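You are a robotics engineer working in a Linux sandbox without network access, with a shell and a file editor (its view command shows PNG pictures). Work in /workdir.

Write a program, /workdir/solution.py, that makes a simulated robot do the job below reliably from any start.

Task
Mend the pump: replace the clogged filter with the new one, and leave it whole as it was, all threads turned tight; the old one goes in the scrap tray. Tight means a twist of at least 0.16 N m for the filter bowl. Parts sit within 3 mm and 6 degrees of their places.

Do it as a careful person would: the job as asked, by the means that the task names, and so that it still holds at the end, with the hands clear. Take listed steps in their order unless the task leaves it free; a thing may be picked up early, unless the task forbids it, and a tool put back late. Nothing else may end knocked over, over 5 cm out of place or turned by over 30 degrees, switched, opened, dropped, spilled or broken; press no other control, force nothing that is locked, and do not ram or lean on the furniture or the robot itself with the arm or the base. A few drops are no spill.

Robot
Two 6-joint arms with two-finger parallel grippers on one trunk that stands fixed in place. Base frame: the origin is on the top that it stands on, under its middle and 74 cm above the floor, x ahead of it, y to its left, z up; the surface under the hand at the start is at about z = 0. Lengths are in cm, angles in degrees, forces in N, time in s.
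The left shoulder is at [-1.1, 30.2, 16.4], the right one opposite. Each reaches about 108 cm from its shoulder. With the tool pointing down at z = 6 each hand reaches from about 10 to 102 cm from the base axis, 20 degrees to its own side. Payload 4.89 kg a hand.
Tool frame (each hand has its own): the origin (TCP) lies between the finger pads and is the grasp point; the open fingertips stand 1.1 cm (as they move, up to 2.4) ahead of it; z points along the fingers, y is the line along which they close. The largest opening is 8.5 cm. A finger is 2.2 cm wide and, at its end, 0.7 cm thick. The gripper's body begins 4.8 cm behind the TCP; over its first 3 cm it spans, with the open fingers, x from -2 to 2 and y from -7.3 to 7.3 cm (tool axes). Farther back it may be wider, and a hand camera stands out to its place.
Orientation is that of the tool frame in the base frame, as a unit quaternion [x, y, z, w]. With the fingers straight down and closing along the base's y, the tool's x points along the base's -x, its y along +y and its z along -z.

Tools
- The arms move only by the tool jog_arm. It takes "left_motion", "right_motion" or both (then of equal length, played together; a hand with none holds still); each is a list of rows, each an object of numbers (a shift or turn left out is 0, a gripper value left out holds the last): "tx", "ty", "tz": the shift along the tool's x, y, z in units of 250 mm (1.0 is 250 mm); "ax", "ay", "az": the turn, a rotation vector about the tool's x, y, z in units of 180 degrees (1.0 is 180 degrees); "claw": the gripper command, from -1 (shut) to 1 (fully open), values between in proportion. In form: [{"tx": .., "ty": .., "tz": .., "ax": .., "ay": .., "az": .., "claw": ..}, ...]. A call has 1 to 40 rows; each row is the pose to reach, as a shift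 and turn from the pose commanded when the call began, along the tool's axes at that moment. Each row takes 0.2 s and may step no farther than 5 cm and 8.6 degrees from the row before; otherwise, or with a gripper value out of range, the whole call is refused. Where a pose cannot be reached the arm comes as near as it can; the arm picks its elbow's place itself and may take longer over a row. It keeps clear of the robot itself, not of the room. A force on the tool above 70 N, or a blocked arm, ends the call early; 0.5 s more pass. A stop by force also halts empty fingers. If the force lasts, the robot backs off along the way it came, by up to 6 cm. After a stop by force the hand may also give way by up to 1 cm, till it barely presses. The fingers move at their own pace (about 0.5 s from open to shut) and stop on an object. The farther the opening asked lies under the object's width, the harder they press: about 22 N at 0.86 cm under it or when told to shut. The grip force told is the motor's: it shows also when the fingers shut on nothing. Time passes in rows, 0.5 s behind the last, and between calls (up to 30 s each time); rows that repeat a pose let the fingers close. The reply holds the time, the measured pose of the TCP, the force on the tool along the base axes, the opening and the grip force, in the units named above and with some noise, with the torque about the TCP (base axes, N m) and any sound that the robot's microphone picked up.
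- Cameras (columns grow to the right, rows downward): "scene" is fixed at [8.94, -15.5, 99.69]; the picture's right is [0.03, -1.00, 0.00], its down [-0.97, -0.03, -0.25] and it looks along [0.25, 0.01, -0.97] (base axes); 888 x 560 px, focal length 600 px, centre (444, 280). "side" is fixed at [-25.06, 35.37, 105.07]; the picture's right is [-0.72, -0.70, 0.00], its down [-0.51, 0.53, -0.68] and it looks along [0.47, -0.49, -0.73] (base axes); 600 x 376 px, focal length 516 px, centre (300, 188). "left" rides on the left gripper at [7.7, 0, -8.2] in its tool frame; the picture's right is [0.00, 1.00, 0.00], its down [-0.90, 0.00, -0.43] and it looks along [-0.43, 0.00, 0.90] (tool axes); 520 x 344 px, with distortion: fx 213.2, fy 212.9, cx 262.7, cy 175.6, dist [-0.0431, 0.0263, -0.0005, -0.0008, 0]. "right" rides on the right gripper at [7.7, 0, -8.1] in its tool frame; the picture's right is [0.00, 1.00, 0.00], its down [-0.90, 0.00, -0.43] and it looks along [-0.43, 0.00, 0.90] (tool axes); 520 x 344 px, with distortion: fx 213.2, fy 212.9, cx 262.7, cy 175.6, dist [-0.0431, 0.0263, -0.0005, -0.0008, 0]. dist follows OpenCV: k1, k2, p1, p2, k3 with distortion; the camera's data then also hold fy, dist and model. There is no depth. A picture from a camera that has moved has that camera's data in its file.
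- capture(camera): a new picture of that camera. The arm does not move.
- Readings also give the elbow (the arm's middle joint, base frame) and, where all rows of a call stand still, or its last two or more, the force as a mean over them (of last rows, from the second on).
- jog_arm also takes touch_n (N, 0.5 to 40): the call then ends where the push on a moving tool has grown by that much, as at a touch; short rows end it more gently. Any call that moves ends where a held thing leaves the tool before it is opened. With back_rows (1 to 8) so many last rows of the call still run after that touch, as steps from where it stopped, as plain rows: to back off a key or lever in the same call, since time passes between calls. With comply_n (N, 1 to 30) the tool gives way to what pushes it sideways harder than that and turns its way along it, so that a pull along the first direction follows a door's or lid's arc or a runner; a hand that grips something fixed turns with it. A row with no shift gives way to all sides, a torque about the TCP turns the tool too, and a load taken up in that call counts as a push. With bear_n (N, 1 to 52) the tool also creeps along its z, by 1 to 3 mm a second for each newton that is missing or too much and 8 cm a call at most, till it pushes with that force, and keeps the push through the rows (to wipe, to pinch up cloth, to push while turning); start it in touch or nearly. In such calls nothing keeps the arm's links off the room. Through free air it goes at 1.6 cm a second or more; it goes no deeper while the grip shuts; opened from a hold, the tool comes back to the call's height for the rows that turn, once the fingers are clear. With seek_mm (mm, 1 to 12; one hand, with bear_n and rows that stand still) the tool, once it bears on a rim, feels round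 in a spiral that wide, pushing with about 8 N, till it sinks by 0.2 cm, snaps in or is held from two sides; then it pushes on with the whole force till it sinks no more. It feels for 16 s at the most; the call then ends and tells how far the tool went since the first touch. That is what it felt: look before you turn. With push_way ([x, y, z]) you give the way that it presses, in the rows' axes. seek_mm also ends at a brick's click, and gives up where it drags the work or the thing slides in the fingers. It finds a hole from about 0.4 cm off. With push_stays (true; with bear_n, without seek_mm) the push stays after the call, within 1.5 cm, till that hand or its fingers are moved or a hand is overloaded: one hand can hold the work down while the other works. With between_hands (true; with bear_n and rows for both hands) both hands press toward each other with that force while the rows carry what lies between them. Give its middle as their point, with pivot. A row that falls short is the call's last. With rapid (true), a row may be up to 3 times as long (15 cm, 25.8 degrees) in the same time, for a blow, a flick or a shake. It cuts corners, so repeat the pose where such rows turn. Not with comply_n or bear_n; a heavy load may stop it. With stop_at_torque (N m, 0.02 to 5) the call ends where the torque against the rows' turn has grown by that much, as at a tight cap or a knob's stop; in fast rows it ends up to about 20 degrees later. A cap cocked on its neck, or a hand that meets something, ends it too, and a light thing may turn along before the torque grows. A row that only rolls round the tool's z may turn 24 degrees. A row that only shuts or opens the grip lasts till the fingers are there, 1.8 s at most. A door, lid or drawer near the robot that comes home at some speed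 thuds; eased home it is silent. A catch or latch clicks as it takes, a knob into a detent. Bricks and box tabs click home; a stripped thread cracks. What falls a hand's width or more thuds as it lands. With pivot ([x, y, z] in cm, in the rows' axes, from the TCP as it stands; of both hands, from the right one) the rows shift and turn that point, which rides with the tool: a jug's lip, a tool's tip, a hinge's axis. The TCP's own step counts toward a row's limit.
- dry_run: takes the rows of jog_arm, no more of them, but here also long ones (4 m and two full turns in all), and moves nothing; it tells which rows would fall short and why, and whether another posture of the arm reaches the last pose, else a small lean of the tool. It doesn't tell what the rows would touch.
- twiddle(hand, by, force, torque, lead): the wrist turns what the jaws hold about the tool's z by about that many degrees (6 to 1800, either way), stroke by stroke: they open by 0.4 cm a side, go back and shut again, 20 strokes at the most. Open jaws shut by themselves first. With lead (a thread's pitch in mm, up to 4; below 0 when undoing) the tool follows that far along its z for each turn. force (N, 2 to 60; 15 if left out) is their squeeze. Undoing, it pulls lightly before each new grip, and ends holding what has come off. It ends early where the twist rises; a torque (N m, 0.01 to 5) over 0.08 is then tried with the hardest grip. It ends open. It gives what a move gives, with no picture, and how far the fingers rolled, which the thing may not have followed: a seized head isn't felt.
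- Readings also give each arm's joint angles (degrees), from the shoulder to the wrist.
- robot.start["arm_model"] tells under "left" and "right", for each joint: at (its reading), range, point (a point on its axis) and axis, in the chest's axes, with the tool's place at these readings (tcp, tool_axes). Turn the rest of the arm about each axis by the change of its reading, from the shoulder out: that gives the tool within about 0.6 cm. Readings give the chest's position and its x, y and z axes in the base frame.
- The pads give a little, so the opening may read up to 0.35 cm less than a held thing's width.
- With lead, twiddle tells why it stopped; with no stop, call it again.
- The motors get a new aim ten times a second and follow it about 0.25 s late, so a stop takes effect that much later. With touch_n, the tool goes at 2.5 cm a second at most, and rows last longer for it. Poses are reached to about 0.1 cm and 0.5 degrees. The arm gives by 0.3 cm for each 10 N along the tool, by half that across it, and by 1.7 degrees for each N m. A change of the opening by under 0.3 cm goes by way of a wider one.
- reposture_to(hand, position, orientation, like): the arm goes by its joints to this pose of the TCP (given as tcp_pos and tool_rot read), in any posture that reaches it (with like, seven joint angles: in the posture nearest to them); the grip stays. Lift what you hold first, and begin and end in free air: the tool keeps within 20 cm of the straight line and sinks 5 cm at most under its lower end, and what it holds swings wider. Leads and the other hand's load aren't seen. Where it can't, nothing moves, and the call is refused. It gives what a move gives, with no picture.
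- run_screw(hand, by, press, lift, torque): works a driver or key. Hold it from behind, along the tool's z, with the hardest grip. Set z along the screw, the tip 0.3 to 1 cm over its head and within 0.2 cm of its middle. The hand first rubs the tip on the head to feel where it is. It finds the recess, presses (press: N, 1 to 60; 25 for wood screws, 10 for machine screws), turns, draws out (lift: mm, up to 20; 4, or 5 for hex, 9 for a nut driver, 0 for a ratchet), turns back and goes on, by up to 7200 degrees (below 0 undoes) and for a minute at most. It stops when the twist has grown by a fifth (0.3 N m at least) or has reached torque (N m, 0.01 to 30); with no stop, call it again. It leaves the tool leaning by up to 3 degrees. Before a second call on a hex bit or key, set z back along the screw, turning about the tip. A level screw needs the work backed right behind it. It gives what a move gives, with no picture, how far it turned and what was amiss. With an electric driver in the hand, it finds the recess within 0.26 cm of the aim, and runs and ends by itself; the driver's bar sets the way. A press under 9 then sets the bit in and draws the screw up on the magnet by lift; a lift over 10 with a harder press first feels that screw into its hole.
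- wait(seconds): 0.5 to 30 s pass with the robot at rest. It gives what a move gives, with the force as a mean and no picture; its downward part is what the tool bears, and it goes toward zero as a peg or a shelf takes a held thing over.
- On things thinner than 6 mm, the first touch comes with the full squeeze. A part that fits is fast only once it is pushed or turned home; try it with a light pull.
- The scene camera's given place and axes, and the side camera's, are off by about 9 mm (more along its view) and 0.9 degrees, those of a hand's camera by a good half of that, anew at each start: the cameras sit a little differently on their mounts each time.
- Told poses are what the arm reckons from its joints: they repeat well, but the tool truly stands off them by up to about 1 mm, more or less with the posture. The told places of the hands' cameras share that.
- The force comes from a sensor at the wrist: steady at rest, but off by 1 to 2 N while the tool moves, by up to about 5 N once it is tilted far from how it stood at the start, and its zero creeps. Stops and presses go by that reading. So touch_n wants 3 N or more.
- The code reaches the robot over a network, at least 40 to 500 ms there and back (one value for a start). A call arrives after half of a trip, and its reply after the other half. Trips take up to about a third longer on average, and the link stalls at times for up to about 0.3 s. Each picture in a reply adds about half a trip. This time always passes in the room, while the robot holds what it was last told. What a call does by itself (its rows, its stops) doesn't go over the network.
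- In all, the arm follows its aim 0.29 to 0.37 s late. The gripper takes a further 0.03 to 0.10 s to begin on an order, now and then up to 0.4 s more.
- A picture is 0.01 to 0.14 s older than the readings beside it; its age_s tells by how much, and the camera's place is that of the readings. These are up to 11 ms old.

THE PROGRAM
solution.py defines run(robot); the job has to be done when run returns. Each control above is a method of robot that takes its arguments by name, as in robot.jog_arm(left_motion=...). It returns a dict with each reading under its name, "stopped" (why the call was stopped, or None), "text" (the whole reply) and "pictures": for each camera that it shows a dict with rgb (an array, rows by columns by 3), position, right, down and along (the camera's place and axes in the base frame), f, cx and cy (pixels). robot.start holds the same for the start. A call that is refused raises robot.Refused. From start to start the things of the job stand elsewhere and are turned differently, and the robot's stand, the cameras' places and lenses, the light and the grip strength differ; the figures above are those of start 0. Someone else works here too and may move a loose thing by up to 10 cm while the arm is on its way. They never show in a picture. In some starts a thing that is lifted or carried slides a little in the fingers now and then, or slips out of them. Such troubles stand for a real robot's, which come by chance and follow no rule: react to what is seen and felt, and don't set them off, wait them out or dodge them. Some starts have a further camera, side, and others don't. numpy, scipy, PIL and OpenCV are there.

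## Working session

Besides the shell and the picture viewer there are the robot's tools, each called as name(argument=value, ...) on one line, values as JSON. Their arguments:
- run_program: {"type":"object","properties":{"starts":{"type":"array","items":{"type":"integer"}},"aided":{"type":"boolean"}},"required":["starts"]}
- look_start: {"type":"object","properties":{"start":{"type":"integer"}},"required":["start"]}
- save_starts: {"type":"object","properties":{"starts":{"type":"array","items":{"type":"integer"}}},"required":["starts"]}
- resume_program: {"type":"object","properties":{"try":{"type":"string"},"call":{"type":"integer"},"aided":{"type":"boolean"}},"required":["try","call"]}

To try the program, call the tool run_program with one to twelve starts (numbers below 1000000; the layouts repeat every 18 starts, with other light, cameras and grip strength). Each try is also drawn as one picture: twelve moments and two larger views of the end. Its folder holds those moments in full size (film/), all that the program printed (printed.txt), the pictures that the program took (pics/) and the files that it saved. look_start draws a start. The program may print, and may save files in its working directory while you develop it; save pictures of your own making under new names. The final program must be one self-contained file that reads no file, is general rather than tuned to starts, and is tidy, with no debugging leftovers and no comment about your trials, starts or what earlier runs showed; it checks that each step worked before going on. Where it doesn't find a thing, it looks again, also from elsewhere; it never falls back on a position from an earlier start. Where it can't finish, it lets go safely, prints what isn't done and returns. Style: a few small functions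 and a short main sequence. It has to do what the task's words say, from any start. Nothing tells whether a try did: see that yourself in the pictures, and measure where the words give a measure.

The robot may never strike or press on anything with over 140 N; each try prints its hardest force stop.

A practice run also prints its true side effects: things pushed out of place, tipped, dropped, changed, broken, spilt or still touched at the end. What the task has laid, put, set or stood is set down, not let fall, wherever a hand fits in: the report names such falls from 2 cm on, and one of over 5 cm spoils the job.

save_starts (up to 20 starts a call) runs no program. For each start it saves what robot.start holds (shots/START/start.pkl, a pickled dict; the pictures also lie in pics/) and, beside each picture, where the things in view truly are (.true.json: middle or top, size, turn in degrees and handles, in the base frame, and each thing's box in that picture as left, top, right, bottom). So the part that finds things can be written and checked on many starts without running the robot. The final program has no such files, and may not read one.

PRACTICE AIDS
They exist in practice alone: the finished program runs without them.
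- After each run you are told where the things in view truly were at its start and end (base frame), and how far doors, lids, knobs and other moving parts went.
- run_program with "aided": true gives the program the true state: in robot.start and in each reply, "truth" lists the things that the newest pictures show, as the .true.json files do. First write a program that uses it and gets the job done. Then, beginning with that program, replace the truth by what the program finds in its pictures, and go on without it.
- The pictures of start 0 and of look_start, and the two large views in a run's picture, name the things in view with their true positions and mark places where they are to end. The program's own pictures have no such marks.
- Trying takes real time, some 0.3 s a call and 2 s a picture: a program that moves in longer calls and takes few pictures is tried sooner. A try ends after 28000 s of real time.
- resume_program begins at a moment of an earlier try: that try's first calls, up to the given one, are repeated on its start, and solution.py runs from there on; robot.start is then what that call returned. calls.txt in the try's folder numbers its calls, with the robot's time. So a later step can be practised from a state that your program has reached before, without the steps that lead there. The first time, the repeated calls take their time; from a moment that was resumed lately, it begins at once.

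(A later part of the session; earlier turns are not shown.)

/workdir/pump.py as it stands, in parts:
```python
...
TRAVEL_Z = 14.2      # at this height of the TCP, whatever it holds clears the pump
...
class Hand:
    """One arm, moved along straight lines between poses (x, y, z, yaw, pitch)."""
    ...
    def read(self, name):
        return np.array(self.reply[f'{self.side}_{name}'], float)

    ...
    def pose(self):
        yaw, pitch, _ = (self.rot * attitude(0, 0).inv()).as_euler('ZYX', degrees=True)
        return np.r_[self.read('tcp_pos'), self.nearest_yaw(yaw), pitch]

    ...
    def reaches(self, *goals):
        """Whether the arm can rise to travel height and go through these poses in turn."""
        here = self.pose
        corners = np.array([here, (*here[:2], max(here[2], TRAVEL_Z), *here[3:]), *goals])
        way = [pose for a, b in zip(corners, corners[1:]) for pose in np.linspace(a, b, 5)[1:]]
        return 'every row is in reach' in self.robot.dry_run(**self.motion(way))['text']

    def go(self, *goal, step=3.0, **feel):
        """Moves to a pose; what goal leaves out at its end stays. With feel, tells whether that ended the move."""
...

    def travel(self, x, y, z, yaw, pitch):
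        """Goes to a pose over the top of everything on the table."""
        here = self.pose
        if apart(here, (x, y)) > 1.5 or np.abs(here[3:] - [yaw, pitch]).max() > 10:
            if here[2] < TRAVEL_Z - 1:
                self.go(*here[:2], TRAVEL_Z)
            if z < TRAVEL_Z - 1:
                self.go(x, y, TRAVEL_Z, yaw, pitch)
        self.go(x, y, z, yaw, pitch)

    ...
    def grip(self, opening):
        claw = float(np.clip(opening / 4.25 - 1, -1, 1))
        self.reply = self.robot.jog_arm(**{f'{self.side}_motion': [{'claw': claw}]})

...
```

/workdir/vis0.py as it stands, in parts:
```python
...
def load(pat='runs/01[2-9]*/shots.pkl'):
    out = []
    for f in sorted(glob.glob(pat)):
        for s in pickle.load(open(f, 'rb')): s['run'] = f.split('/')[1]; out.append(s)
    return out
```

```bash
cd /workdir && sed -n 400,800p pump.py
```

```text
        before, seen = seen, look(job, part, seen)
        if seen is None or (np.linalg.norm(seen.middle - before.middle) < 0.35 and abs(seen.axis @ before.axis) > 0.9):
            return seen


def guesses(job, part):
    """Where to look for a part: where it was last, then wherever something looks like it from afar."""
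    if part in job.places:
        yield job.places[part]
    for pic in overviews(job):
        found = candidates(pic, part, best_fit, poses=loose_poses(part, 30))
        yield from [seen for seen in found if could_rest(job, part, seen)][:2]
        if part_on_pump(pic, job.axis) is part:
            yield seated(job, part)


def search(job, part):
    """Looks closely at one guess after another. A doubtful match is taken only if nothing fits better."""
    doubtful = []
    for guess in guesses(job, part):
        seen = close_look(job, part, guess)
        if seen and seen.score > SURE_MATCH:
            return seen
        if seen:
            doubtful.append(seen)
    return close_look(job, part, max(doubtful, key=by_score)) if doubtful else None


def find(job, part):
    """Ends with the open hand over the part."""
    job.hand.grip(8.5)
    seen = search(job, part)
    if seen is None:
        raise Trouble(f'the {part.name} was not found')
    job.places[part] = seen
    return seen


def find_tray(job):
    """Looks for the tray from here, and from the viewpoints if it does not show."""
    corners = tray_corners(job.hand.picture())
    if corners is None:
        corners = next((c for c in map(tray_corners, overviews(job)) if c is not None), None)
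    if corners is None:
        raise Trouble('the scrap tray was not found')
    job.tray = corners


# ---------------------------------------------------------------- handling things

def hold_height(part, seen):
    """How far above the lowest point of a part that rests like this the TCP holds it."""
    return (part.length if seen.axis[2] else part.width) / 2 + part.back


def gets_down(hand, z):
    return not hand.touches(z, step=0.5) or hand.pose[2] < z + 0.8


def reach_for(job, part, seen):
    """Lowers the open fingers round the part, with a last look on the way; closer together if they are blocked."""
    hand = job.hand
    above, z = hand.pose[2], seen.middle[2] + part.back
    for slack in (2.4, 1.0):
        hand.go(*seen.middle[:2], above)
        hand.grip(part.width + slack)
        again = gets_down(hand, z + 4.5) and look(job, part, seen)
        if not again or apart(again.middle, seen.middle) > 0.6:
            raise Trouble(f'the {part.name} is not where it was seen')
        if gets_down(hand, z):
            return
    raise Trouble(f'the fingers meet something beside the {part.name}')


def take_hold(job, part):
    job.hand.grip(0)
    if not job.hand.holds(part):
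        raise Trouble(f'the fingers missed the {part.name}')


def pick_up(job, part, seen):
    reach_for(job, part, seen)
    take_hold(job, part)
    if job.hand.touches(job.hand.pose[2] + 2, force=10, step=0.5):
        raise Trouble(f'the {part.name} did not come up')
    job.held = part


def check_hold(job):
    if not job.hand.holds(job.held):
        raise Trouble(f'the {job.held.name} slipped out')


def release(job):
    """Opens the fingers and notes where the part that they held should now be."""
    part, job.held = job.held, None
    job.places[part] = Seen(0, np.r_[job.hand.pose[:2], part.length / 2], UP)
    job.hand.grip(part.width + 2)


def set_down(job, place, z, yaw, pitch):
    """Lowers the held part until it rests, which should be with the TCP at about z, and lets go."""
    job.hand.travel(*place[:2], z + 3, yaw, pitch)
    if not job.hand.touches(z - 2, force=4) or job.hand.pose[2] > z + 2:
        raise Trouble(f'the {job.held.name} found no rest at {place.round(1)}')
    check_hold(job)
    release(job)


def park(job):
    """Sets the held part down on a bare place of the table."""
    part = job.held
    spot, z = free_spot(job, part), hold_height(part, job.places[part])
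    set_down(job, spot, z, *stance(job, part, spot + UP * z))


def put_in_tray(job, z):
    """Carries the held part over the tray, looks whether that is still there, and sets the part down in it."""
    for _ in range(3):
        middle = np.r_[job.tray.mean(0), z]
        angles = stance(job, job.held, middle)
        job.hand.travel(*middle[:2], z + 6, *angles)
        find_tray(job)
        if depth_in(job.tray, middle) > 3.5:
            break
    set_down(job, middle, z, *angles)


def yaw_for_leaning(job, part, spot):
    """The yaw at which the hand has room to lean both ways at this spot."""
    yaws = sorted(job.hand.mid_yaw + np.arange(-135, 136, 15),
                  key=lambda yaw: -room(job, spot + np.outer([-13, -8, 8, 14, 20, 26], heading(yaw)), part).min())
    for yaw in yaws:
        if job.hand.reaches((*spot[:2], TRAVEL_Z, yaw, 0), *[(*spot[:2], 0, yaw, pitch) for pitch in LEANS]):
            return yaw
    raise Trouble(f'there is no room to right the {part.name}')


def stand_up(job, part, seen):
    """Rights a fallen part at a bare place, with one quarter turn, or two if it is upside down."""
    hand = job.hand
    first, last = LEANS[::-1] if part is BOWL and seen.axis @ heading(hand.pose[3]) > 0.5 else LEANS
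    pick_up(job, part, seen)
    spot = free_spot(job, part)
    yaw = yaw_for_leaning(job, part, spot)
    set_down(job, spot, hold_height(part, seen), yaw, 0)
    for height in [part.width, part.length] if seen.axis[2] else [part.length]:
        middle = hand.pose[:3] + hand.rot.apply(UP) * part.back
        hand.go(*middle - attitude(yaw, first).apply(UP) * part.back, yaw, first)
        take_hold(job, part)
        job.held = part
        z = height / 2 + part.back * np.cos(np.radians(last))
        hand.go(*spot[:2], z + 3)
        hand.go(*spot[:2], z + 3, yaw, last)
        set_down(job, spot, z, yaw, last)


def turn_bowl(job, turn, **feel):
    """One stroke of the wrist on the bowl, following the thread; a positive turn tightens."""
    hand = job.hand
    hand.grip(BOWL.width + 1.8)
    hand.go(*job.axis, hand.pose[2], hand.mid_yaw + turn / 2, 0)
    take_hold(job, BOWL)
    return hand.go(*job.axis, hand.pose[2] - THREAD_PITCH * turn / 360, hand.mid_yaw - turn / 2, 0, **feel)


def unscrew(job, seen):
    """Turns the bowl until it follows a light pull."""
    hand = job.hand
    reach_for(job, BOWL, seen)
    for _ in range(6):
        turn_bowl(job, -STROKE)
        z = hand.pose[2]
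        if not hand.touches(z + 1.5, step=0.1):
            job.held = BOWL
            return
        hand.go(*job.axis, z)
    raise Trouble('the filter bowl does not come off')


def screw_tight(job):
    """Turns the bowl down until it stops, then on in small steps until the wrist feels enough twist."""
    hand = job.hand
    hand.go(*job.axis, BOWL.seat + BOWL.length / 2 + BOWL.back + 2 * THREAD_PITCH)
    slack = hand.read('wrist_torque')[2]
    if not any(turn_bowl(job, STROKE, bear_n=4, stop_at_torque=0.12) for _ in range(5)):
        raise Trouble('the filter bowl does not tighten')
    for _ in range(16):
        hand.go(*hand.pose[:3], hand.pose[3] - 2)
        twist = hand.read('wrist_torque')[2] - slack
        if twist > 1.6 * TIGHT:
            break
    hand.grip(BOWL.width + 2.4)
    if twist < 1.3 * TIGHT:
        raise Trouble('the filter bowl does not take the twist')


def fetch(job, part):
    """Ends with the part upright in the hand, wherever and however it was."""
    for _ in range(3):
        seen = find(job, part)
        if part is BOWL and on_pump(seen):
            return unscrew(job, seen)
        if seen.axis[2] > 0:
            return pick_up(job, part, seen)
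        stand_up(job, part, seen)
    raise Trouble(f'the {part.name} does not stay upright')


def put_on_pump(job, play):
    """Lowers the held part to within play of its seat, feeling for the way in, and lets go."""
    hand, part = job.hand, job.held
    z = part.seat + part.length / 2 + part.back
    hand.travel(*job.axis, z + 4, hand.mid_yaw, hand.pose[4])
    hand.touches(z - 0.5)
    check_hold(job)
    if hand.pose[2] > z + play:
        hand.go(bear_n=10, seek_mm=6)
    if hand.pose[2] > z + play + 0.8:
        raise Trouble(f'the {part.name} did not go onto the pump')
    release(job)
    job.places[part] = seated(job, part)


def feel_top(job, part):
    """Presses lightly on the part in the pump with the shut fingers; tells the TCP's height over its due top."""
    hand = job.hand
    top = part.seat + part.length
    hand.travel(*job.axis, top + 5, hand.pose[3], 0)
    hand.grip(0)
    if not hand.touches(top + 1.5, force=6):
        raise Trouble(f'the {part.name} is not on the pump')
    height = hand.pose[2] - top
    hand.go(*job.axis, top + 5)
    return height


def check_home(job, part):
    if abs(feel_top(job, part) - job.gauge) > 0.2:
        raise Trouble(f'the {part.name} does not sit as it should')


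def let_go(job):
    """Leaves the hand empty and above the work, with what it held set down safely."""
    hand = job.hand
    if job.held and hand.holds(job.held):
        park(job)
    elif job.held:
        release(job)
    elif hand.read('finger_force') > 5:
        hand.grip(hand.read('opening') + 2)
    hand.go(*hand.pose[:2], max(hand.pose[2], TRAVEL_Z))


# ---------------------------------------------------------------- the steps

def make_room(job):
    """Swings the right arm round behind its base, so that the left hand reaches the whole work area."""
    left, right = job.hand, job.other_hand
    left.go(left.pose[0] - 3, left.pose[1], 34)
    left.go(30, 8, 30)
    for place in [right.pose[:2], (34, -30), (20, -19), (4, -17), (-12, -25)]:
        right.go(*place, 52)


def centre_on_pump(job, place):
    """Looks at the bowl from two opposite sides: the mean is the pump's axis, the rest the camera's error."""
    hand = job.hand
    z = BOWL.seat + BOWL.mark + LOOK_GAP
    hand.travel(*place[:2], z, 0, 0)
    hand.mid_yaw = hand.pose[3] - hand.read('joint angles')[-1]
    hand.camera_error = np.zeros(3)
    views = []
    for turn in (90, -90):
        hand.go(*place[:2], z, hand.mid_yaw + turn, 0)
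        views.append(seated_fit(hand.picture(), BOWL, place, 2.5))
    if min(view.score for view in views) < FAIR_MATCH - 0.1 or apart(views[0].middle, views[1].middle) > 3:
        return False
    job.axis = (views[0].middle + views[1].middle)[:2] / 2
    hand.camera_error = hand.rot.inv().apply(views[1].middle - views[0].middle) / 2
    return True


def survey(job):
    """Finds the pump, the tray, the new filter and the bare places of the table."""
    for pic in overviews(job):
        bowls = candidates(pic, BOWL, seated_fit)
        job.housing = housing_corners(pic, bowls[0].middle[:2]) if bowls else None
        if job.housing is None:
            continue
        job.clutter = clutter_points(pic)
        find_tray(job)
        if centre_on_pump(job, bowls[0].middle):
            job.places = {part: seated(job, part) for part in (BOWL, OLD)}
            job.places.update((NEW, seen) for seen in candidates(pic, NEW, best_fit, poses=[(NEW.length / 2, UP)])[:1])
            job.gauge = feel_top(job, BOWL)
            return
    raise Trouble('the pump was not found')


def remove_bowl(job):
    fetch(job, BOWL)
    park(job)


def scrap_old_filter(job):
    seen = find(job, OLD)
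    if depth_in(job.tray, seen.middle) < 1:
        pick_up(job, OLD, seen)
        put_in_tray(job, TRAY_FLOOR + hold_height(OLD, seen))
        seen = find(job, OLD)
    find_tray(job)
    if depth_in(job.tray, seen.middle) < 1:
        raise Trouble('the clogged filter is not in the tray')


def fit_new_filter(job):
    fetch(job, NEW)
    put_on_pump(job, play=0.25)
    check_home(job, NEW)


def fit_bowl(job):
    fetch(job, BOWL)
    put_on_pump(job, play=0.25 + 2 * THREAD_PITCH)
    screw_tight(job)
    check_home(job, BOWL)


def stand_back(job):
    job.hand.travel(*VIEWPOINTS[0][0], job.hand.mid_yaw, 0)


def works(job, step):
    try:
        step(job)
        return True
    except (Trouble, job.hand.robot.Refused) as trouble:
        print(f'{step.__name__}: {trouble}')
        return False


def get_done(job, step):
    """Tries a step until it has worked. Between tries, and before giving up, the hand lets go safely."""
    for _ in range(TRIES):
        if works(job, step):
            return True
        if not any(works(job, let_go) for _ in range(3)):
            break
    return False


def run(robot):
    job = Job(robot)
    steps = [make_room, survey, remove_bowl, scrap_old_filter, fit_new_filter, fit_bowl, stand_back]
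    while steps and get_done(job, steps[0]):
        steps.pop(0)
    print('Not done: ' + ', '.join(step.__name__ for step in steps) if steps else 'The pump is mended.')
```

```bash
cd /workdir && ls && ls tries 2>/dev/null | tail -20; cat short.sh; cat logs.sh; cat my/wrapper.py; cat my/harness.py 2>/dev/null || cat harness.py
```

```text
__pycache__
aided_v0.py
collect_v1.py
data.py
dump.py
ev1.py
ev2.py
ev3.py
ev4.py
harness.py
last.sh
lib.py
lib2.py
logs.sh
my
pics
pump.py
runs
sheet.py
short.sh
shots
solution.py
spy.py
start0
vis0.py
vis1.py
vis2.py
vis3.py
vis4.py
sh /workdir/logs.sh $1 | grep -v -e 'feel_top' -e centre_on -e SOUND -e '^END' -e NONE -e 'tilt [0-9]->[0-9] in hand' | sed -e 's/ft hand).*\[\(.*\)/ \1/' -e 's/ in hand.*//' -e "s/screw_tight.*'Y/Y/" | cut -c1-150
# logs of the newest batch (or the batch given)
b=${1:-$(ls /workdir/runs | tail -1 | cut -c1-3)}
for d in $(ls -d /workdir/runs/${b}_* | sort -V); do echo "== $(basename $d)"; cat $d/log.txt 2>/dev/null || cat $d/printed.txt; done
import sys
sys.path.insert(0, '/workdir')
import pump, harness
def run(robot):
    spy = harness.setup(robot, verbose=False, keep=True)
    harness.scenario()
    pump.run(spy)
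    harness.finish(spy)
"""Development only: logs pump.py against the truth."""
import sys, pickle, traceback, time, numpy as np
import pump
from spy import Spy
np.set_printoptions(precision=2, suppress=True, linewidth=200)
SNUG = []
def wrap(name, fmt):
    f = getattr(pump, name)
    def g(*a, **k):
        r = f(*a, **k)
        s = fmt(r, *a, **k)
        if s: print(f'[{SPY.n} {SPY.t:.0f}s] {name}', s)
        return r
    g.__name__ = name
    setattr(pump, name, g)
def tr(part):
    t = SPY.T.get(part.name); return f"{t['centre']} tilt {t['tilt']}" if t else '-'
def setup(robot, verbose=True, keep=False):
    global SPY
    sys.stdout = open('log.txt', 'w', buffering=1)
    SPY = Spy(robot)
    def looked(r, job, part, place):
        if r is None: return f'{part.name} NONE near {place.middle[:2]} truth {tr(part)}'
        t = SPY.T.get(part.name); e = (r.middle - t['centre']) if t else np.zeros(3)
        if verbose or np.abs(e[:2]).max() > 0.45 or r.score < 0.6: return f"{part.name} {r.score:.2f} ax {r.axis} err {e} z {job.hand.pose[2]:.1f} yaw {job.hand.pose[3]:.0f}"
    wrap('look', looked)
    wrap('feel_top', lambda r, job, part: f'{part.name} {r:.2f} F {job.hand.read("force")}')
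    wrap('centre_on_pump', lambda r, job, place: f'{r} axis {job.axis} cam {job.hand.camera_error} mid {job.hand.mid_yaw:.0f}')
    if verbose:
        wrap('free_spot', lambda r, job, part: f'{r}')
        wrap('find_tray', lambda r, job: f"err {job.tray.mean(0) - SPY.T['scrap tray']['centre'][:2]} size {np.linalg.norm(np.diff(job.tray[:3], axis=0), axis=1)}")
        wrap('release', lambda r, job: f'{job.hand.pose}')
        wrap('turn_bowl', lambda r, job, turn, **k: f'{r} {job.hand.pose} F {job.hand.read("force")} T {job.hand.read("wrist_torque")}')
    wrap('screw_tight', lambda r, job: f'{SNUG}')
    go = pump.Hand.go
    def logged(self, *goal, **k):
        r = go(self, *goal, **k)
        if 'seek_mm' in k: print('   seek', self.pose, (self.reply['stopped'] or '')[20:110], [l[-22:] for l in self.reply['text'].split('\n') if 'since the first' in l])
        if 'stop_at_torque' in k: SNUG.append(('Y' if r else 'N') + f'{self.pose[3]:.0f}/{self.pose[2]:.2f}')
        if len(goal) == 4 and not k and SNUG: SNUG.append(float(self.read('wrist_torque')[2]))
        return r
    pump.Hand.go = logged
    if keep:
        shots = []; pic = pump.Hand.picture
        def kept(self):
            p = pic(self); shots.append(dict(tag=traceback.extract_stack()[-2].name, pic={k: v for k, v in p.items() if k != 'shades'}, truth=dict(SPY.T), pose=self.pose, n=SPY.n))
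            pickle.dump(shots, open('looks.pkl', 'wb')); return p
        pump.Hand.picture = kept
    return SPY
def finish(spy):
    spy.capture(camera='left')
    print(f'END {spy.t:.0f}s calls {spy.n}', {n[:7]: (spy.T[n]['centre'], spy.T[n]['tilt'], spy.T[n]['yaw']) for n in ('new filter', 'filter bowl', 'clogged filter', 'scrap tray') if n in spy.T})

import os, json
def scenario():
    """Takes the next line of /tmp/scen.json (a list) as this try's test faults."""
    import fcntl
    if not os.path.exists('/tmp/scen.json'): return {}
    with open('/tmp/scen.json', 'r+') as f:
        fcntl.flock(f, fcntl.LOCK_EX); q = json.load(f); tray = SPY.T.get('pump scrap', {}); tray = tray.get('top') or tray.get('centre') or [0, 0]; q.sort(key=lambda s: pump.apart(s['tray'], tray) if 'tray' in s else 1.0); sc = q.pop(0) if q else {}
        f.seek(0); f.truncate(); json.dump(q, f)
    print('SCENARIO', sc)
    init = pump.Job.__init__; J = []
    def keep(self, robot): init(self, robot); J.append(self)
    pump.Job.__init__ = keep
    if 'offset' in sc:
        put = pump.put_on_pump; done = set()
        def off(job, play):
            if job.held in done: return put(job, play)
            done.add(job.held); true = job.axis; part = job.held; job.axis = true + sc['offset']
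            try: put(job, play)
            finally: job.axis = true
            job.places[part] = pump.seated(job, part)
        pump.put_on_pump = off
    drops = sc.get('drop', [])   # [name, nth carry, fraction]
    travel = pump.Hand.travel; count = {}
    def carry(self, x, y, z, yaw, pitch):
        job = J[0]; here = self.pose
        if job.held and pump.apart(here, (x, y)) > 5:
            n = count[job.held.name] = count.get(job.held.name, 0) + 1
            for name, nth, frac, *lean in drops:
                if job.held.name.startswith(name) and nth == n:
                    self.go(*here[:2], pump.TRAVEL_Z)
                    self.go(*(here[:2] + frac * (np.array([x, y]) - here[:2])), pump.TRAVEL_Z, here[3], lean[0] if lean else 0)
                    self.grip(8.5); self.grip(0)
                    if lean: self.go(*self.pose[:4], 0)
                    SPY.capture(camera='scene')
                    raise pump.Trouble('TEST DROP')
        travel(self, x, y, z, yaw, pitch)
    pump.Hand.travel = carry
    return sc
```

```bash
cd /workdir && ls runs/023_start49 | head -30; cat runs/023_start49/log.txt | cut -c1-200; grep -n "" runs/023_start49/calls.txt | cut -c1-140 | awk '{print}' | sed -n 1,20p
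```

```text
calls.txt
film
film.png
log.txt
looks.pkl
pics
printed.txt
solution.py
SCENARIO {'drop': [['filter', 1, 0.3, 0]]}
[16 31s] centre_on_pump True axis [ 27.54 -16.09] cam [-0.8 -0.2  0. ] mid -57
[20 41s] feel_top filter bowl 2.35 F [ 0.1  0.3 -0.7]
   [50 122s] filter bowl: [29.7, -11.7, 12.9]->[33.6, -3.4, 3.6] tilt 1->172 in hand [-0.1, -0.0, 1.2]->[-8.8, -2.9, 10.5] open 4.84->8.5
   [51 123s] filter bowl: [33.6, -3.4, 3.6]->[33.8, -3.0, 3.2] tilt 172->180 in hand [-8.8, -2.9, 10.5]->[-9.2, -3.1, 10.9] open 8.5->0.0
remove_bowl: TEST DROP
[60 132s] look filter bowl 0.68 ax [-0.26 -0.97  0.  ] err [-0.89 -4.56 -0.7 ] z 10.3 yaw 53
[65 137s] look filter bowl 0.81 ax [-0. -0. -1.] err [-0.1  -0.81 -0.05] z 11.5 yaw 75
   [91 173s] filter bowl: [34.7, -1.2, 5.1]->[34.4, -3.0, 5.2] tilt 180->90 in hand [-0.3, -0.0, 1.2]->[-0.3, 0.0, 1.2] open 5.15->5.15
   [94 179s] filter bowl: [34.4, -3.0, 2.6]->[34.1, -3.0, 2.6] tilt 90->93 in hand [-0.3, -0.1, 1.3]->[-0.3, 0.2, 1.3] open 5.15->7.06
   [98 189s] filter bowl: [34.7, -1.7, 5.3]->[34.3, -3.4, 6.2] tilt 92->3 in hand [0.3, -0.0, 1.4]->[0.3, -0.0, 1.4] open 4.84->4.84
   [101 196s] filter bowl: [34.3, -3.4, 3.3]->[34.3, -3.3, 3.2] tilt 3->0 in hand [0.3, -0.1, 1.4]->[0.2, -0.0, 1.3] open 4.84->7.1
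   [155 252s] clogged filter: [27.6, -16.0, 12.6]->[39.2, -41.8, 12.7] tilt 0->12 in hand [-0.1, 0.0, 1.6]->[-0.1, 0.0, 1.5] open 2.73->2.73
   [160 262s] clogged filter: [39.4, -41.6, 2.8]->[40.1, -41.4, 2.6] tilt 12->0 in hand [-0.2, 0.0, 1.6]->[-0.9, -0.0, 1.9] open 2.73->4.84
   [161 263s] clogged filter: [40.1, -41.4, 2.6]->[39.8, -41.1, 2.6] tilt 0->0 in hand [-0.9, -0.0, 1.9]->[-0.7, 0.4, 1.9] open 4.84->8.5
   [161 263s] scrap tray: [39.4, -43.1, 1.6]->[39.0, -42.7, 1.6] tilt 0->0 in hand [0.5, -1.4, 2.7]->[0.8, -0.9, 2.6] open 4.84->8.5
scrap_old_filter: the clogged filter was not found
[248 294s] look new filter 0.84 ax [0. 0. 1.] err [-0.45 -0.15  0.  ] z 8.2 yaw 3
   [256 320s] new filter: [27.6, -16.2, 7.8]->[27.5, -15.9, 6.1] tilt 3->0 in hand [-0.2, -0.0, 1.4]->[-0.2, 0.1, 1.4] open 2.73->2.73
   seek [ 27.32 -15.76   7.49 -56.72  -0.36] ft hand): it sank and bears again, or is held from two sides; the commanded pose is now th [': [-0.11, 0.15, -0.09]']
[261 330s] feel_top new filter 2.37 F [-0.1  0.4 -0.5]
[296 422s] screw_tight ['N-196/7.63', 'N-196/7.27', 'Y-61/7.09', 0.19, 0.24, 0.24, 0.26]
[300 430s] feel_top filter bowl 2.34 F [-0.6  0.5 -0.3]
The pump is mended.
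END 432s calls 302 {'new fil': ([27.5, -15.9, 6.1], 0, 51.0), 'filter ': ([27.5, -16.0, 6.2], 0, 64.0), 'clogged': ([39.8, -41.1, 2.6], 0, -147.0), 'scrap t': ([39.0, -42.7, 1.6], 0, -123.0)}
1:1 1.4 s jog_arm
2:2 3.4 s jog_arm
3:3 6.0 s jog_arm
4:4 9.4 s jog_arm
5:5 11.6 s jog_arm
6:6 13.8 s jog_arm
7:7 16.0 s jog_arm
8:8 16.1 s dry_run
9:9 18.6 s jog_arm
10:10 18.7 s capture
11:11 20.9 s capture
12:12 23.2 s jog_arm
13:13 25.2 s jog_arm
14:14 25.3 s capture
15:15 31.3 s jog_arm
16:16 31.4 s capture
17:17 33.8 s jog_arm
18:18 35.4 s jog_arm
19:19 39.5 s jog_arm
20:20 40.7 s jog_arm
```

```bash
cd /workdir && sed -n 105,250p runs/023_start49/calls.txt | awk '{printf "%s:%s:%s ", $1,$2,$4}'; echo; python3 - <<'E'
import pickle,numpy as np
np.set_printoptions(precision=2,suppress=True)
s=pickle.load(open('/workdir/runs/023_start49/looks.pkl','rb'))
for x in s:
    if 140<x['n']<245: print(x['n'],x['tag'],x['pose'])
E
cat spy.py
```

```text
105:201.7:jog_arm 106:203.1:jog_arm 107:203.2:capture 108:204.2:dry_run 109:205.4:jog_arm 110:205.5:capture 111:207.7:jog_arm 112:208.9:jog_arm 113:210.7:jog_arm 114:210.8:capture 115:215.3:jog_arm 116:217.2:jog_arm 117:219.2:jog_arm 118:219.7:dry_run 119:220.9:jog_arm 120:225.0:jog_arm 121:226.2:jog_arm 122:227.4:jog_arm 123:227.6:dry_run 124:229.4:jog_arm 125:231.6:jog_arm 126:231.7:capture 127:233.2:jog_arm 128:234.3:jog_arm 129:237.6:jog_arm 130:237.7:capture 131:240.8:jog_arm 132:242.7:jog_arm 133:244.7:jog_arm 134:244.8:dry_run 135:245.0:dry_run 136:245.1:dry_run 137:245.2:dry_run 138:245.3:dry_run 139:245.4:dry_run 140:245.5:dry_run 141:245.6:dry_run 142:245.8:dry_run 143:245.9:dry_run 144:246.0:dry_run 145:246.1:dry_run 146:246.2:dry_run 147:246.3:dry_run 148:246.4:dry_run 149:246.5:dry_run 150:246.6:dry_run 151:246.8:dry_run 152:246.9:dry_run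 153:247.0:dry_run 154:248.4:jog_arm 155:252.4:jog_arm 156:254.0:jog_arm 157:254.1:capture 158:256.6:jog_arm 159:260.6:jog_arm 160:261.8:jog_arm 161:263.0:jog_arm 162:263.1:dry_run 163:264.9:jog_arm 164:266.9:jog_arm 165:267.0:capture 166:267.4:dry_run 167:267.5:dry_run 168:267.6:dry_run 169:267.7:dry_run 170:267.8:dry_run 171:267.9:dry_run 172:268.0:dry_run 173:268.1:dry_run 174:268.3:dry_run 175:268.4:dry_run 176:268.5:dry_run 177:268.6:dry_run 178:268.7:dry_run 179:268.8:dry_run 180:268.9:dry_run 181:269.1:dry_run 182:269.2:dry_run 183:269.3:dry_run 184:269.4:dry_run 185:269.5:dry_run 186:269.6:dry_run 187:269.7:dry_run 188:269.8:dry_run 189:269.9:dry_run 190:270.1:dry_run 191:270.2:dry_run 192:270.3:dry_run 193:270.4:dry_run 194:270.5:dry_run 195:270.6:dry_run 196:270.7:dry_run 197:270.9:dry_run 198:271.0:dry_run 199:271.1:dry_run 200:271.2:dry_run 201:271.3:dry_run 202:271.4:dry_run 203:271.5:dry_run 204:271.6:dry_run 205:271.7:dry_run 206:271.9:dry_run 207:272.0:dry_run 208:272.1:dry_run 209:272.2:dry_run 210:272.3:dry_run 211:272.4:dry_run 212:272.6:dry_run 213:272.7:dry_run 214:272.8:dry_run 215:272.9:dry_run 216:273.0:dry_run 217:273.1:dry_run 218:273.2:dry_run 219:273.3:dry_run 220:273.4:dry_run 221:273.6:dry_run 222:273.7:dry_run 223:273.8:dry_run 224:273.9:dry_run 225:274.0:dry_run 226:274.1:dry_run 227:274.2:dry_run 228:274.3:dry_run 229:275.3:jog_arm 230:276.3:jog_arm 231:276.5:dry_run 232:277.7:jog_arm 233:277.8:capture 234:278.2:dry_run 235:279.8:jog_arm 236:279.9:capture 237:280.4:capture 238:281.5:jog_arm 239:281.6:dry_run 240:286.4:jog_arm 241:286.5:capture 242:286.9:dry_run 243:288.1:jog_arm 244:288.2:capture 245:289.7:jog_arm 246:290.9:jog_arm 247:294.1:jog_arm 248:294.2:capture 249:297.7:jog_arm 250:299.6:jog_arm 
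157 find_tray [ 38.88 -42.06  10.13  17.78 -11.88]
165 look [ 38.91 -41.74  13.41 -11.36  -0.14]
233 look [ 38.9  -41.74  13.37 -11.36  -0.13]
236 look [ 39.67 -41.2   13.43   3.44  -0.01]
237 find_tray [ 39.67 -41.2   13.43   3.44  -0.01]
241 look [28.13  8.91 13.44  3.44 -0.12]
244 look [27.33  9.75 13.45  3.44 -0.12]
"""Development only: wraps the robot, keeps the newest truth, and logs unexpected motion of things."""
import numpy as np
from scipy.spatial.transform import Rotation as Rot
WATCH = ('new filter', 'filter bowl', 'clogged filter', 'scrap tray')
class Spy:
    def __init__(s, robot):
        s._r = robot; s.start = robot.start; s.Refused = robot.Refused; s.T = {}; s.prev = {}; s.n = 0; s.pose = None; s.t = 0
        s._note(robot.start, 'start')
    def _note(s, rep, name):
        if 'left_tcp_pos' in rep:
            s.pose = (np.array(rep['left_tcp_pos']), Rot.from_quat(rep['left_tool_rot'])); s.t = rep['time_s']; s.op = rep['left_opening']
        st = rep.get('stopped')
        if st and 'as much as was asked' not in st and 'torque' not in st and 'it sank' not in st: print(f'   [{s.n} {s.t:.0f}s] STOP', st[:230])
        for k in rep:
            if 'sound' in k or 'heard' in k or 'mic' in k: print(f'   [{s.n} {s.t:.0f}s] SOUND', k, rep[k])
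        for t in rep.get('truth') or []:
            s.T[t['name']] = t
            if t['name'] not in WATCH or s.pose is None: continue
            c = np.array(t['centre']); loc = s.pose[1].inv().apply(c - s.pose[0])
            if t['name'] in s.prev:
                c0, loc0, tilt0, op0 = s.prev[t['name']]
                moved = np.linalg.norm(c - c0) > 0.25; slid = np.linalg.norm(loc - loc0) > 0.22
                if (moved and slid) or abs(t['tilt'] - tilt0) > 2:
                    print(f"   [{s.n} {s.t:.0f}s] {t['name']}: {c0.tolist()}->{c.tolist()} tilt {tilt0}->{t['tilt']} in hand {loc0.round(1).tolist()}->{loc.round(1).tolist()} open {op0}->{s.op}")
            s.prev[t['name']] = (c, loc, t['tilt'], s.op)
    def __getattr__(s, name):
        f = getattr(s._r, name)
        def g(*a, **k):
            rep = f(*a, **k); s.n += 1
            if isinstance(rep, dict) and name != 'dry_run': s._note(rep, name)
            return rep
        return g
```

```bash
cd /workdir && cat > solution.py <<'E'
import sys
sys.path.insert(0, '/workdir')
import pump, numpy as np
np.set_printoptions(precision=2, suppress=True)
class R:
    def __init__(s, r): s.r = r; s.start = r.start
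    def dry_run(s, **k):
        rep = s.r.dry_run(**k); print(rep['text'][:600]); return rep
    def __getattr__(s, n): return getattr(s.r, n)
def run(robot):
    r = R(robot)
    r.start = robot.wait(seconds=0.5)
    h = pump.Hand(r, 'left'); h.mid_yaw = -57
    print(h.pose, h.read('joint angles'))
    print(h.reaches((26, -12, 30, 0, 0)))
    print(h.reaches((39.67, -41.2, 14.2, 3.44, 0), (39.67, -41.2, 2.6, 3.44, 0)))
    h.go(*h.pose[:2], 14.2)
    print(h.pose, h.read('joint angles'))
    print(h.reaches((26, -12, 30, 0, 0)))
E
```

```text
(no output)
```

resume_program(try="023_start49", call=165, aided=true)

```text
start 49: the program ran to its end; ended at 270 s after 5 calls; force stops 0; side effects: none; picture: runs/025_start49/film.png
truly, at the start (base frame, cm): new filter middle [27.5, 10.0, 2.2], turned 117.0 degrees; filter bowl middle [27.5, -16.0, 6.2], turned -90.0 degrees; clogged filter middle [27.5, -16.0, 6.1], turned -90.0 degrees; pump scrap top [39.4, -43.1, 0.4], turned -124.0 degrees; safety goggles middle [64.5, -66.0, 3.7], turned -100.0 degrees; scrap tray middle [39.4, -43.1, 1.6], turned -124.0 degrees; leaflet middle [65.3, -21.8, 13.3], turned -91.0 degrees; bolt middle [10.5, 4.0, 0.9], turned -98.0 degrees
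truly, at the end (base frame, cm): new filter middle [27.5, 10.0, 2.2], turned 117.0 degrees; filter bowl middle [34.6, -2.0, 3.2], turned 57.0 degrees; clogged filter middle [39.8, -41.1, 2.6], turned -147.0 degrees; pump scrap top [39.0, -42.7, 0.4], turned -123.0 degrees; scrap tray middle [39.0, -42.7, 1.6], turned -123.0 degrees; leaflet middle [65.3, -21.8, 13.3], turned -91.0 degrees; safety goggles middle [64.5, -66.0, 3.7], turned -100.0 degrees; spanner middle [6.5, -60.0, 0.4], turned -99.0 degrees
[ 38.91 -41.74  13.4  -11.36  -0.13] [60.  73.6  0.   3.  76.7 90.  48.6]
every row is in reach
True
every row is in reach
True
[ 38.9  -41.6   14.1  -11.36  -0.14] [59.9 73.8  0.   1.4 75.5 89.9 48.6]
every row is in reach
True
```

```bash
cd /workdir && cp pump.py my/pump_v3.py && python3 - <<'E'
s=open('pump.py').read()
def rep(a,b):
    global s
    assert s.count(a)==1,(a,s.count(a))
    s=s.replace(a,b)
rep('''        """Whether the arm can rise to travel height and go through these poses in turn."""
        here = self.pose
        corners = np.array([here, (*here[:2], max(here[2], TRAVEL_Z), *here[3:]), *goals])
''','''        """Whether the arm, once at travel height, can go through these poses in turn."""
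        here = self.pose
        corners = np.array([(*here[:2], max(here[2], TRAVEL_Z), *here[3:]), *goals])
''')
rep('''    def travel(self, x, y, z, yaw, pitch):
''','''    def rise(self):
        if self.pose[2] < TRAVEL_Z - 1:
            self.go(*self.pose[:2], TRAVEL_Z)

    def travel(self, x, y, z, yaw, pitch):
''')
rep('''            if here[2] < TRAVEL_Z - 1:
                self.go(*here[:2], TRAVEL_Z)
''','''            self.rise()
''')
rep('''    job.hand.grip(8.5)
    seen = search''','''    job.hand.rise()
    job.hand.grip(8.5)
    seen = search''')
rep('''    hand.go(*hand.pose[:2], max(hand.pose[2], TRAVEL_Z))
''','''    hand.rise()
''')
rep('''def works(job, step):
''','''def title(step):
    return step.__name__.replace('_', ' ')


def works(job, step):
''')
rep("print(f'{step.__name__}: {trouble}')","print(f'{title(step)}: {trouble}')")
rep("', '.join(step.__name__ for step in steps)","', '.join(map(title, steps))")
open('pump.py','w').write(s)
E
awk 'length>120' pump.py; python3 -c "import pump"; cp pump.py solution.py; cat /tmp/scen.json
```

```text
[]
```

run_program(starts=[22,100,101,102,103,104,105,106,107], aided=false)

```text
start 22: the program ran to its end; ended at 373 s after 493 calls; force stops 0; side effects: none; picture: runs/026_start22/film.png
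truly, at the start (base frame, cm): new filter middle [24.8, 1.3, 2.2], turned -135.0 degrees; filter bowl middle [27.5, -16.0, 6.2], turned -90.0 degrees; clogged filter middle [27.5, -16.0, 6.1], turned -90.0 degrees; pump scrap top [19.9, -37.1, 0.4], turned -98.0 degrees; leaflet middle [63.2, -7.4, 13.3], turned -94.0 degrees; safety goggles middle [64.5, -66.0, 3.7], turned -100.0 degrees
truly, at the end (base frame, cm): new filter middle [24.8, 1.3, 2.2], turned -135.0 degrees; filter bowl middle [38.4, 0.1, 3.2], turned -61.0 degrees; clogged filter middle [16.4, -37.8, 2.6], turned 86.0 degrees; pump scrap top [19.1, -36.9, 0.4], turned -99.0 degrees; bolt middle [10.5, 4.0, 0.9], turned -98.0 degrees; leaflet middle [63.2, -7.4, 13.3], turned -94.0 degrees
scrap old filter: the place [ 17.8 -36.5   4.1] is out of reach
scrap old filter: the place [ 17.8 -36.5   4.1] is out of reach
scrap old filter: the clogged filter was not found
scrap old filter: the clogged filter was not found
scrap old filter: the clogged filter was not found
Not done: scrap old filter, fit new filter, fit bowl, stand back

start 100: the program ran to its end; ended at 309 s after 142 calls; force stops 0; side effects: none; picture: runs/026_start100/film.png
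truly, at the start (base frame, cm): new filter middle [14.4, -14.1, 2.2], turned -171.0 degrees; filter bowl middle [27.5, -16.0, 6.2], turned -90.0 degrees; clogged filter middle [27.5, -16.0, 6.1], turned -90.0 degrees; pump scrap top [35.2, -37.3, 0.4], turned -126.0 degrees; leaflet middle [60.8, -12.7, 13.3], turned -92.0 degrees; scrap tray middle [35.2, -37.3, 1.6], turned -126.0 degrees; safety goggles middle [64.5, -66.0, 3.7], turned -100.0 degrees
truly, at the end (base frame, cm): new filter middle [27.6, -16.0, 6.1], turned 154.0 degrees; filter bowl middle [27.5, -16.0, 6.2], turned 10.0 degrees; clogged filter middle [34.9, -36.8, 2.6], turned -151.0 degrees; pump scrap top [35.2, -37.3, 0.4], turned -126.0 degrees; bolt middle [10.5, 4.0, 0.9], turned -98.0 degrees; scrap tray middle [35.2, -37.3, 1.6], turned -126.0 degrees; leaflet middle [60.8, -12.7, 13.3], turned -92.0 degrees
The pump is mended.

start 101: the program ran to its end; ended at 341 s after 142 calls; force stops 0; side effects: none; picture: runs/026_start101/film.png
truly, at the start (base frame, cm): new filter middle [21.2, -1.8, 2.2], turned -47.0 degrees; filter bowl middle [27.5, -16.0, 6.2], turned -90.0 degrees; clogged filter middle [27.5, -16.0, 6.1], turned -90.0 degrees; pump scrap top [41.6, -35.0, 0.4], turned -83.0 degrees; scrap tray middle [41.6, -35.0, 1.6], turned -83.0 degrees; leaflet middle [61.7, -2.3, 13.3], turned -92.0 degrees; safety goggles middle [64.5, -66.0, 3.7], turned -100.0 degrees; spanner middle [6.5, -60.0, 0.4], turned -99.0 degrees
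truly, at the end (base frame, cm): new filter middle [27.5, -16.0, 6.1], turned -129.0 degrees; filter bowl middle [27.5, -16.0, 6.2], turned 33.0 degrees; clogged filter middle [41.5, -34.9, 2.6], turned -106.0 degrees; pump scrap top [41.6, -35.0, 0.4], turned -83.0 degrees; scrap tray middle [41.6, -35.0, 1.6], turned -83.0 degrees; leaflet middle [61.7, -2.3, 13.3], turned -92.0 degrees
The pump is mended.

start 102: the program ran to its end; ended at 309 s after 139 calls; force stops 0; side effects: none; picture: runs/026_start102/film.png
truly, at the start (base frame, cm): new filter middle [27.9, 0.6, 2.2], turned 101.0 degrees; filter bowl middle [27.5, -16.0, 6.2], turned -90.0 degrees; clogged filter middle [27.5, -16.0, 6.1], turned -90.0 degrees; pump scrap top [33.0, -37.0, 0.4], turned -80.0 degrees; leaflet middle [60.3, -24.3, 13.3], turned -98.0 degrees; safety goggles middle [64.5, -66.0, 3.7], turned -100.0 degrees; scrap tray middle [33.0, -37.0, 1.6], turned -80.0 degrees
truly, at the end (base frame, cm): new filter middle [27.5, -15.9, 6.1], turned 9.0 degrees; filter bowl middle [27.5, -16.0, 6.2], turned 40.0 degrees; clogged filter middle [33.3, -37.1, 2.6], turned -135.0 degrees; pump scrap top [33.0, -37.0, 0.4], turned -80.0 degrees; bolt middle [10.5, 4.0, 0.9], turned -98.0 degrees; scrap tray middle [33.0, -37.0, 1.6], turned -80.0 degrees; leaflet middle [60.3, -24.3, 13.3], turned -98.0 degrees
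The pump is mended.

start 103: the program ran to its end; ended at 355 s after 206 calls; force stops 0; side effects: none; picture: runs/026_start103/film.png
truly, at the start (base frame, cm): new filter middle [27.5, 10.0, 2.2], turned 117.0 degrees; filter bowl middle [27.5, -16.0, 6.2], turned -90.0 degrees; clogged filter middle [27.5, -16.0, 6.1], turned -90.0 degrees; pump scrap top [39.4, -43.1, 0.4], turned -124.0 degrees; safety goggles middle [64.5, -66.0, 3.7], turned -100.0 degrees; scrap tray middle [39.4, -43.1, 1.6], turned -124.0 degrees; leaflet middle [65.3, -21.8, 13.3], turned -91.0 degrees; bolt middle [10.5, 4.0, 0.9], turned -98.0 degrees
truly, at the end (base frame, cm): new filter middle [27.4, -16.0, 6.1], turned 81.0 degrees; filter bowl middle [27.5, -16.0, 6.2], turned 35.0 degrees; clogged filter middle [39.3, -42.6, 2.6], turned -166.0 degrees; pump scrap top [39.4, -43.1, 0.4], turned -124.0 degrees; bolt middle [10.5, 4.0, 0.9], turned -98.0 degrees; scrap tray middle [39.4, -43.1, 1.6], turned -124.0 degrees
The pump is mended.

start 104: the program ran to its end; ended at 416 s after 184 calls; force stops 0; side effects: none; picture: runs/026_start104/film.png
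truly, at the start (base frame, cm): new filter middle [31.0, -1.9, 2.2], turned -6.0 degrees; filter bowl middle [27.5, -16.0, 6.2], turned -90.0 degrees; clogged filter middle [27.5, -16.0, 6.1], turned -90.0 degrees; pump scrap top [31.1, -38.5, 0.4], turned -73.0 degrees; safety goggles middle [64.5, -66.0, 3.7], turned -100.0 degrees; scrap tray middle [31.1, -38.5, 1.6], turned -73.0 degrees; leaflet middle [60.6, -24.1, 13.3], turned -105.0 degrees
truly, at the end (base frame, cm): new filter middle [27.5, -16.1, 6.1], turned -163.0 degrees; filter bowl middle [27.5, -16.0, 6.2], turned -44.0 degrees; clogged filter middle [30.9, -38.1, 2.6], turned -119.0 degrees; pump scrap top [31.1, -38.5, 0.4], turned -73.0 degrees; bolt middle [10.5, 4.0, 0.9], turned -98.0 degrees; scrap tray middle [31.1, -38.5, 1.6], turned -73.0 degrees; leaflet middle [60.6, -24.1, 13.3], turned -105.0 degrees
fit new filter: the new filter is not where it was seen
fit new filter: stopped in row 14 (left hand): the held thing left the tool; the commanded pose is now the measured one
The pump is mended.

start 105: the program ran to its end; ended at 329 s after 147 calls; force stops 0; side effects: none; picture: runs/026_start105/film.png
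truly, at the start (base frame, cm): new filter middle [23.1, -0.6, 2.2], turned 157.0 degrees; filter bowl middle [27.5, -16.0, 6.2], turned -90.0 degrees; clogged filter middle [27.5, -16.0, 6.1], turned -90.0 degrees; pump scrap top [37.2, -40.9, 0.4], turned -91.0 degrees; safety goggles middle [64.5, -66.0, 3.7], turned -100.0 degrees; leaflet middle [60.4, -27.1, 13.3], turned -87.0 degrees; scrap tray middle [37.2, -40.9, 1.6], turned -91.0 degrees
truly, at the end (base frame, cm): new filter middle [27.5, -15.9, 6.1], turned 61.0 degrees; filter bowl middle [27.5, -16.0, 6.2], turned 23.0 degrees; clogged filter middle [37.4, -41.7, 2.6], turned -121.0 degrees; pump scrap top [37.2, -40.9, 0.4], turned -91.0 degrees; bolt middle [10.5, 4.0, 0.9], turned -98.0 degrees; scrap tray middle [37.2, -40.9, 1.6], turned -91.0 degrees; leaflet middle [60.4, -27.1, 13.3], turned -87.0 degrees
The pump is mended.

start 106: the program ran to its end; ended at 297 s after 141 calls; force stops 0; side effects: none; picture: runs/026_start106/film.png
truly, at the start (base frame, cm): new filter middle [15.4, 5.8, 2.2], turned 12.0 degrees; filter bowl middle [27.5, -16.0, 6.2], turned -90.0 degrees; clogged filter middle [27.5, -16.0, 6.1], turned -90.0 degrees; pump scrap top [28.1, -35.9, 0.4], turned -59.0 degrees; safety goggles middle [64.5, -66.0, 3.7], turned -100.0 degrees; leaflet middle [61.2, -3.6, 13.3], turned -94.0 degrees; scrap tray middle [28.1, -35.9, 1.6], turned -59.0 degrees
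truly, at the end (base frame, cm): new filter middle [27.6, -16.0, 6.1], turned -99.0 degrees; filter bowl middle [27.5, -16.0, 6.2], turned 36.0 degrees; clogged filter middle [28.1, -36.0, 2.6], turned -104.0 degrees; pump scrap top [28.1, -35.9, 0.4], turned -59.0 degrees; bolt middle [10.5, 4.0, 0.9], turned -98.0 degrees; scrap tray middle [28.1, -35.9, 1.6], turned -59.0 degrees; leaflet middle [61.2, -3.6, 13.3], turned -94.0 degrees
The pump is mended.

start 107: the program ran to its end; ended at 326 s after 143 calls; force stops 0; side effects: none; picture: runs/026_start107/film.png
truly, at the start (base frame, cm): new filter middle [43.3, -28.5, 2.2], turned -154.0 degrees; filter bowl middle [27.5, -16.0, 6.2], turned -90.0 degrees; clogged filter middle [27.5, -16.0, 6.1], turned -90.0 degrees; pump scrap top [24.9, -36.6, 0.4], turned -91.0 degrees; leaflet middle [61.4, -9.6, 13.3], turned -96.0 degrees; safety goggles middle [64.5, -66.0, 3.7], turned -100.0 degrees; scrap tray middle [24.9, -36.6, 1.6], turned -91.0 degrees
truly, at the end (base frame, cm): new filter middle [27.5, -16.1, 6.1], turned 126.0 degrees; filter bowl middle [27.5, -16.0, 6.2], turned 21.0 degrees; clogged filter middle [24.3, -36.5, 2.6], turned -126.0 degrees; pump scrap top [24.9, -36.6, 0.4], turned -91.0 degrees; bolt middle [10.5, 4.0, 0.9], turned -98.0 degrees; scrap tray middle [24.9, -36.6, 1.6], turned -91.0 degrees; leaflet middle [61.4, -9.6, 13.3], turned -96.0 degrees
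The pump is mended.
```

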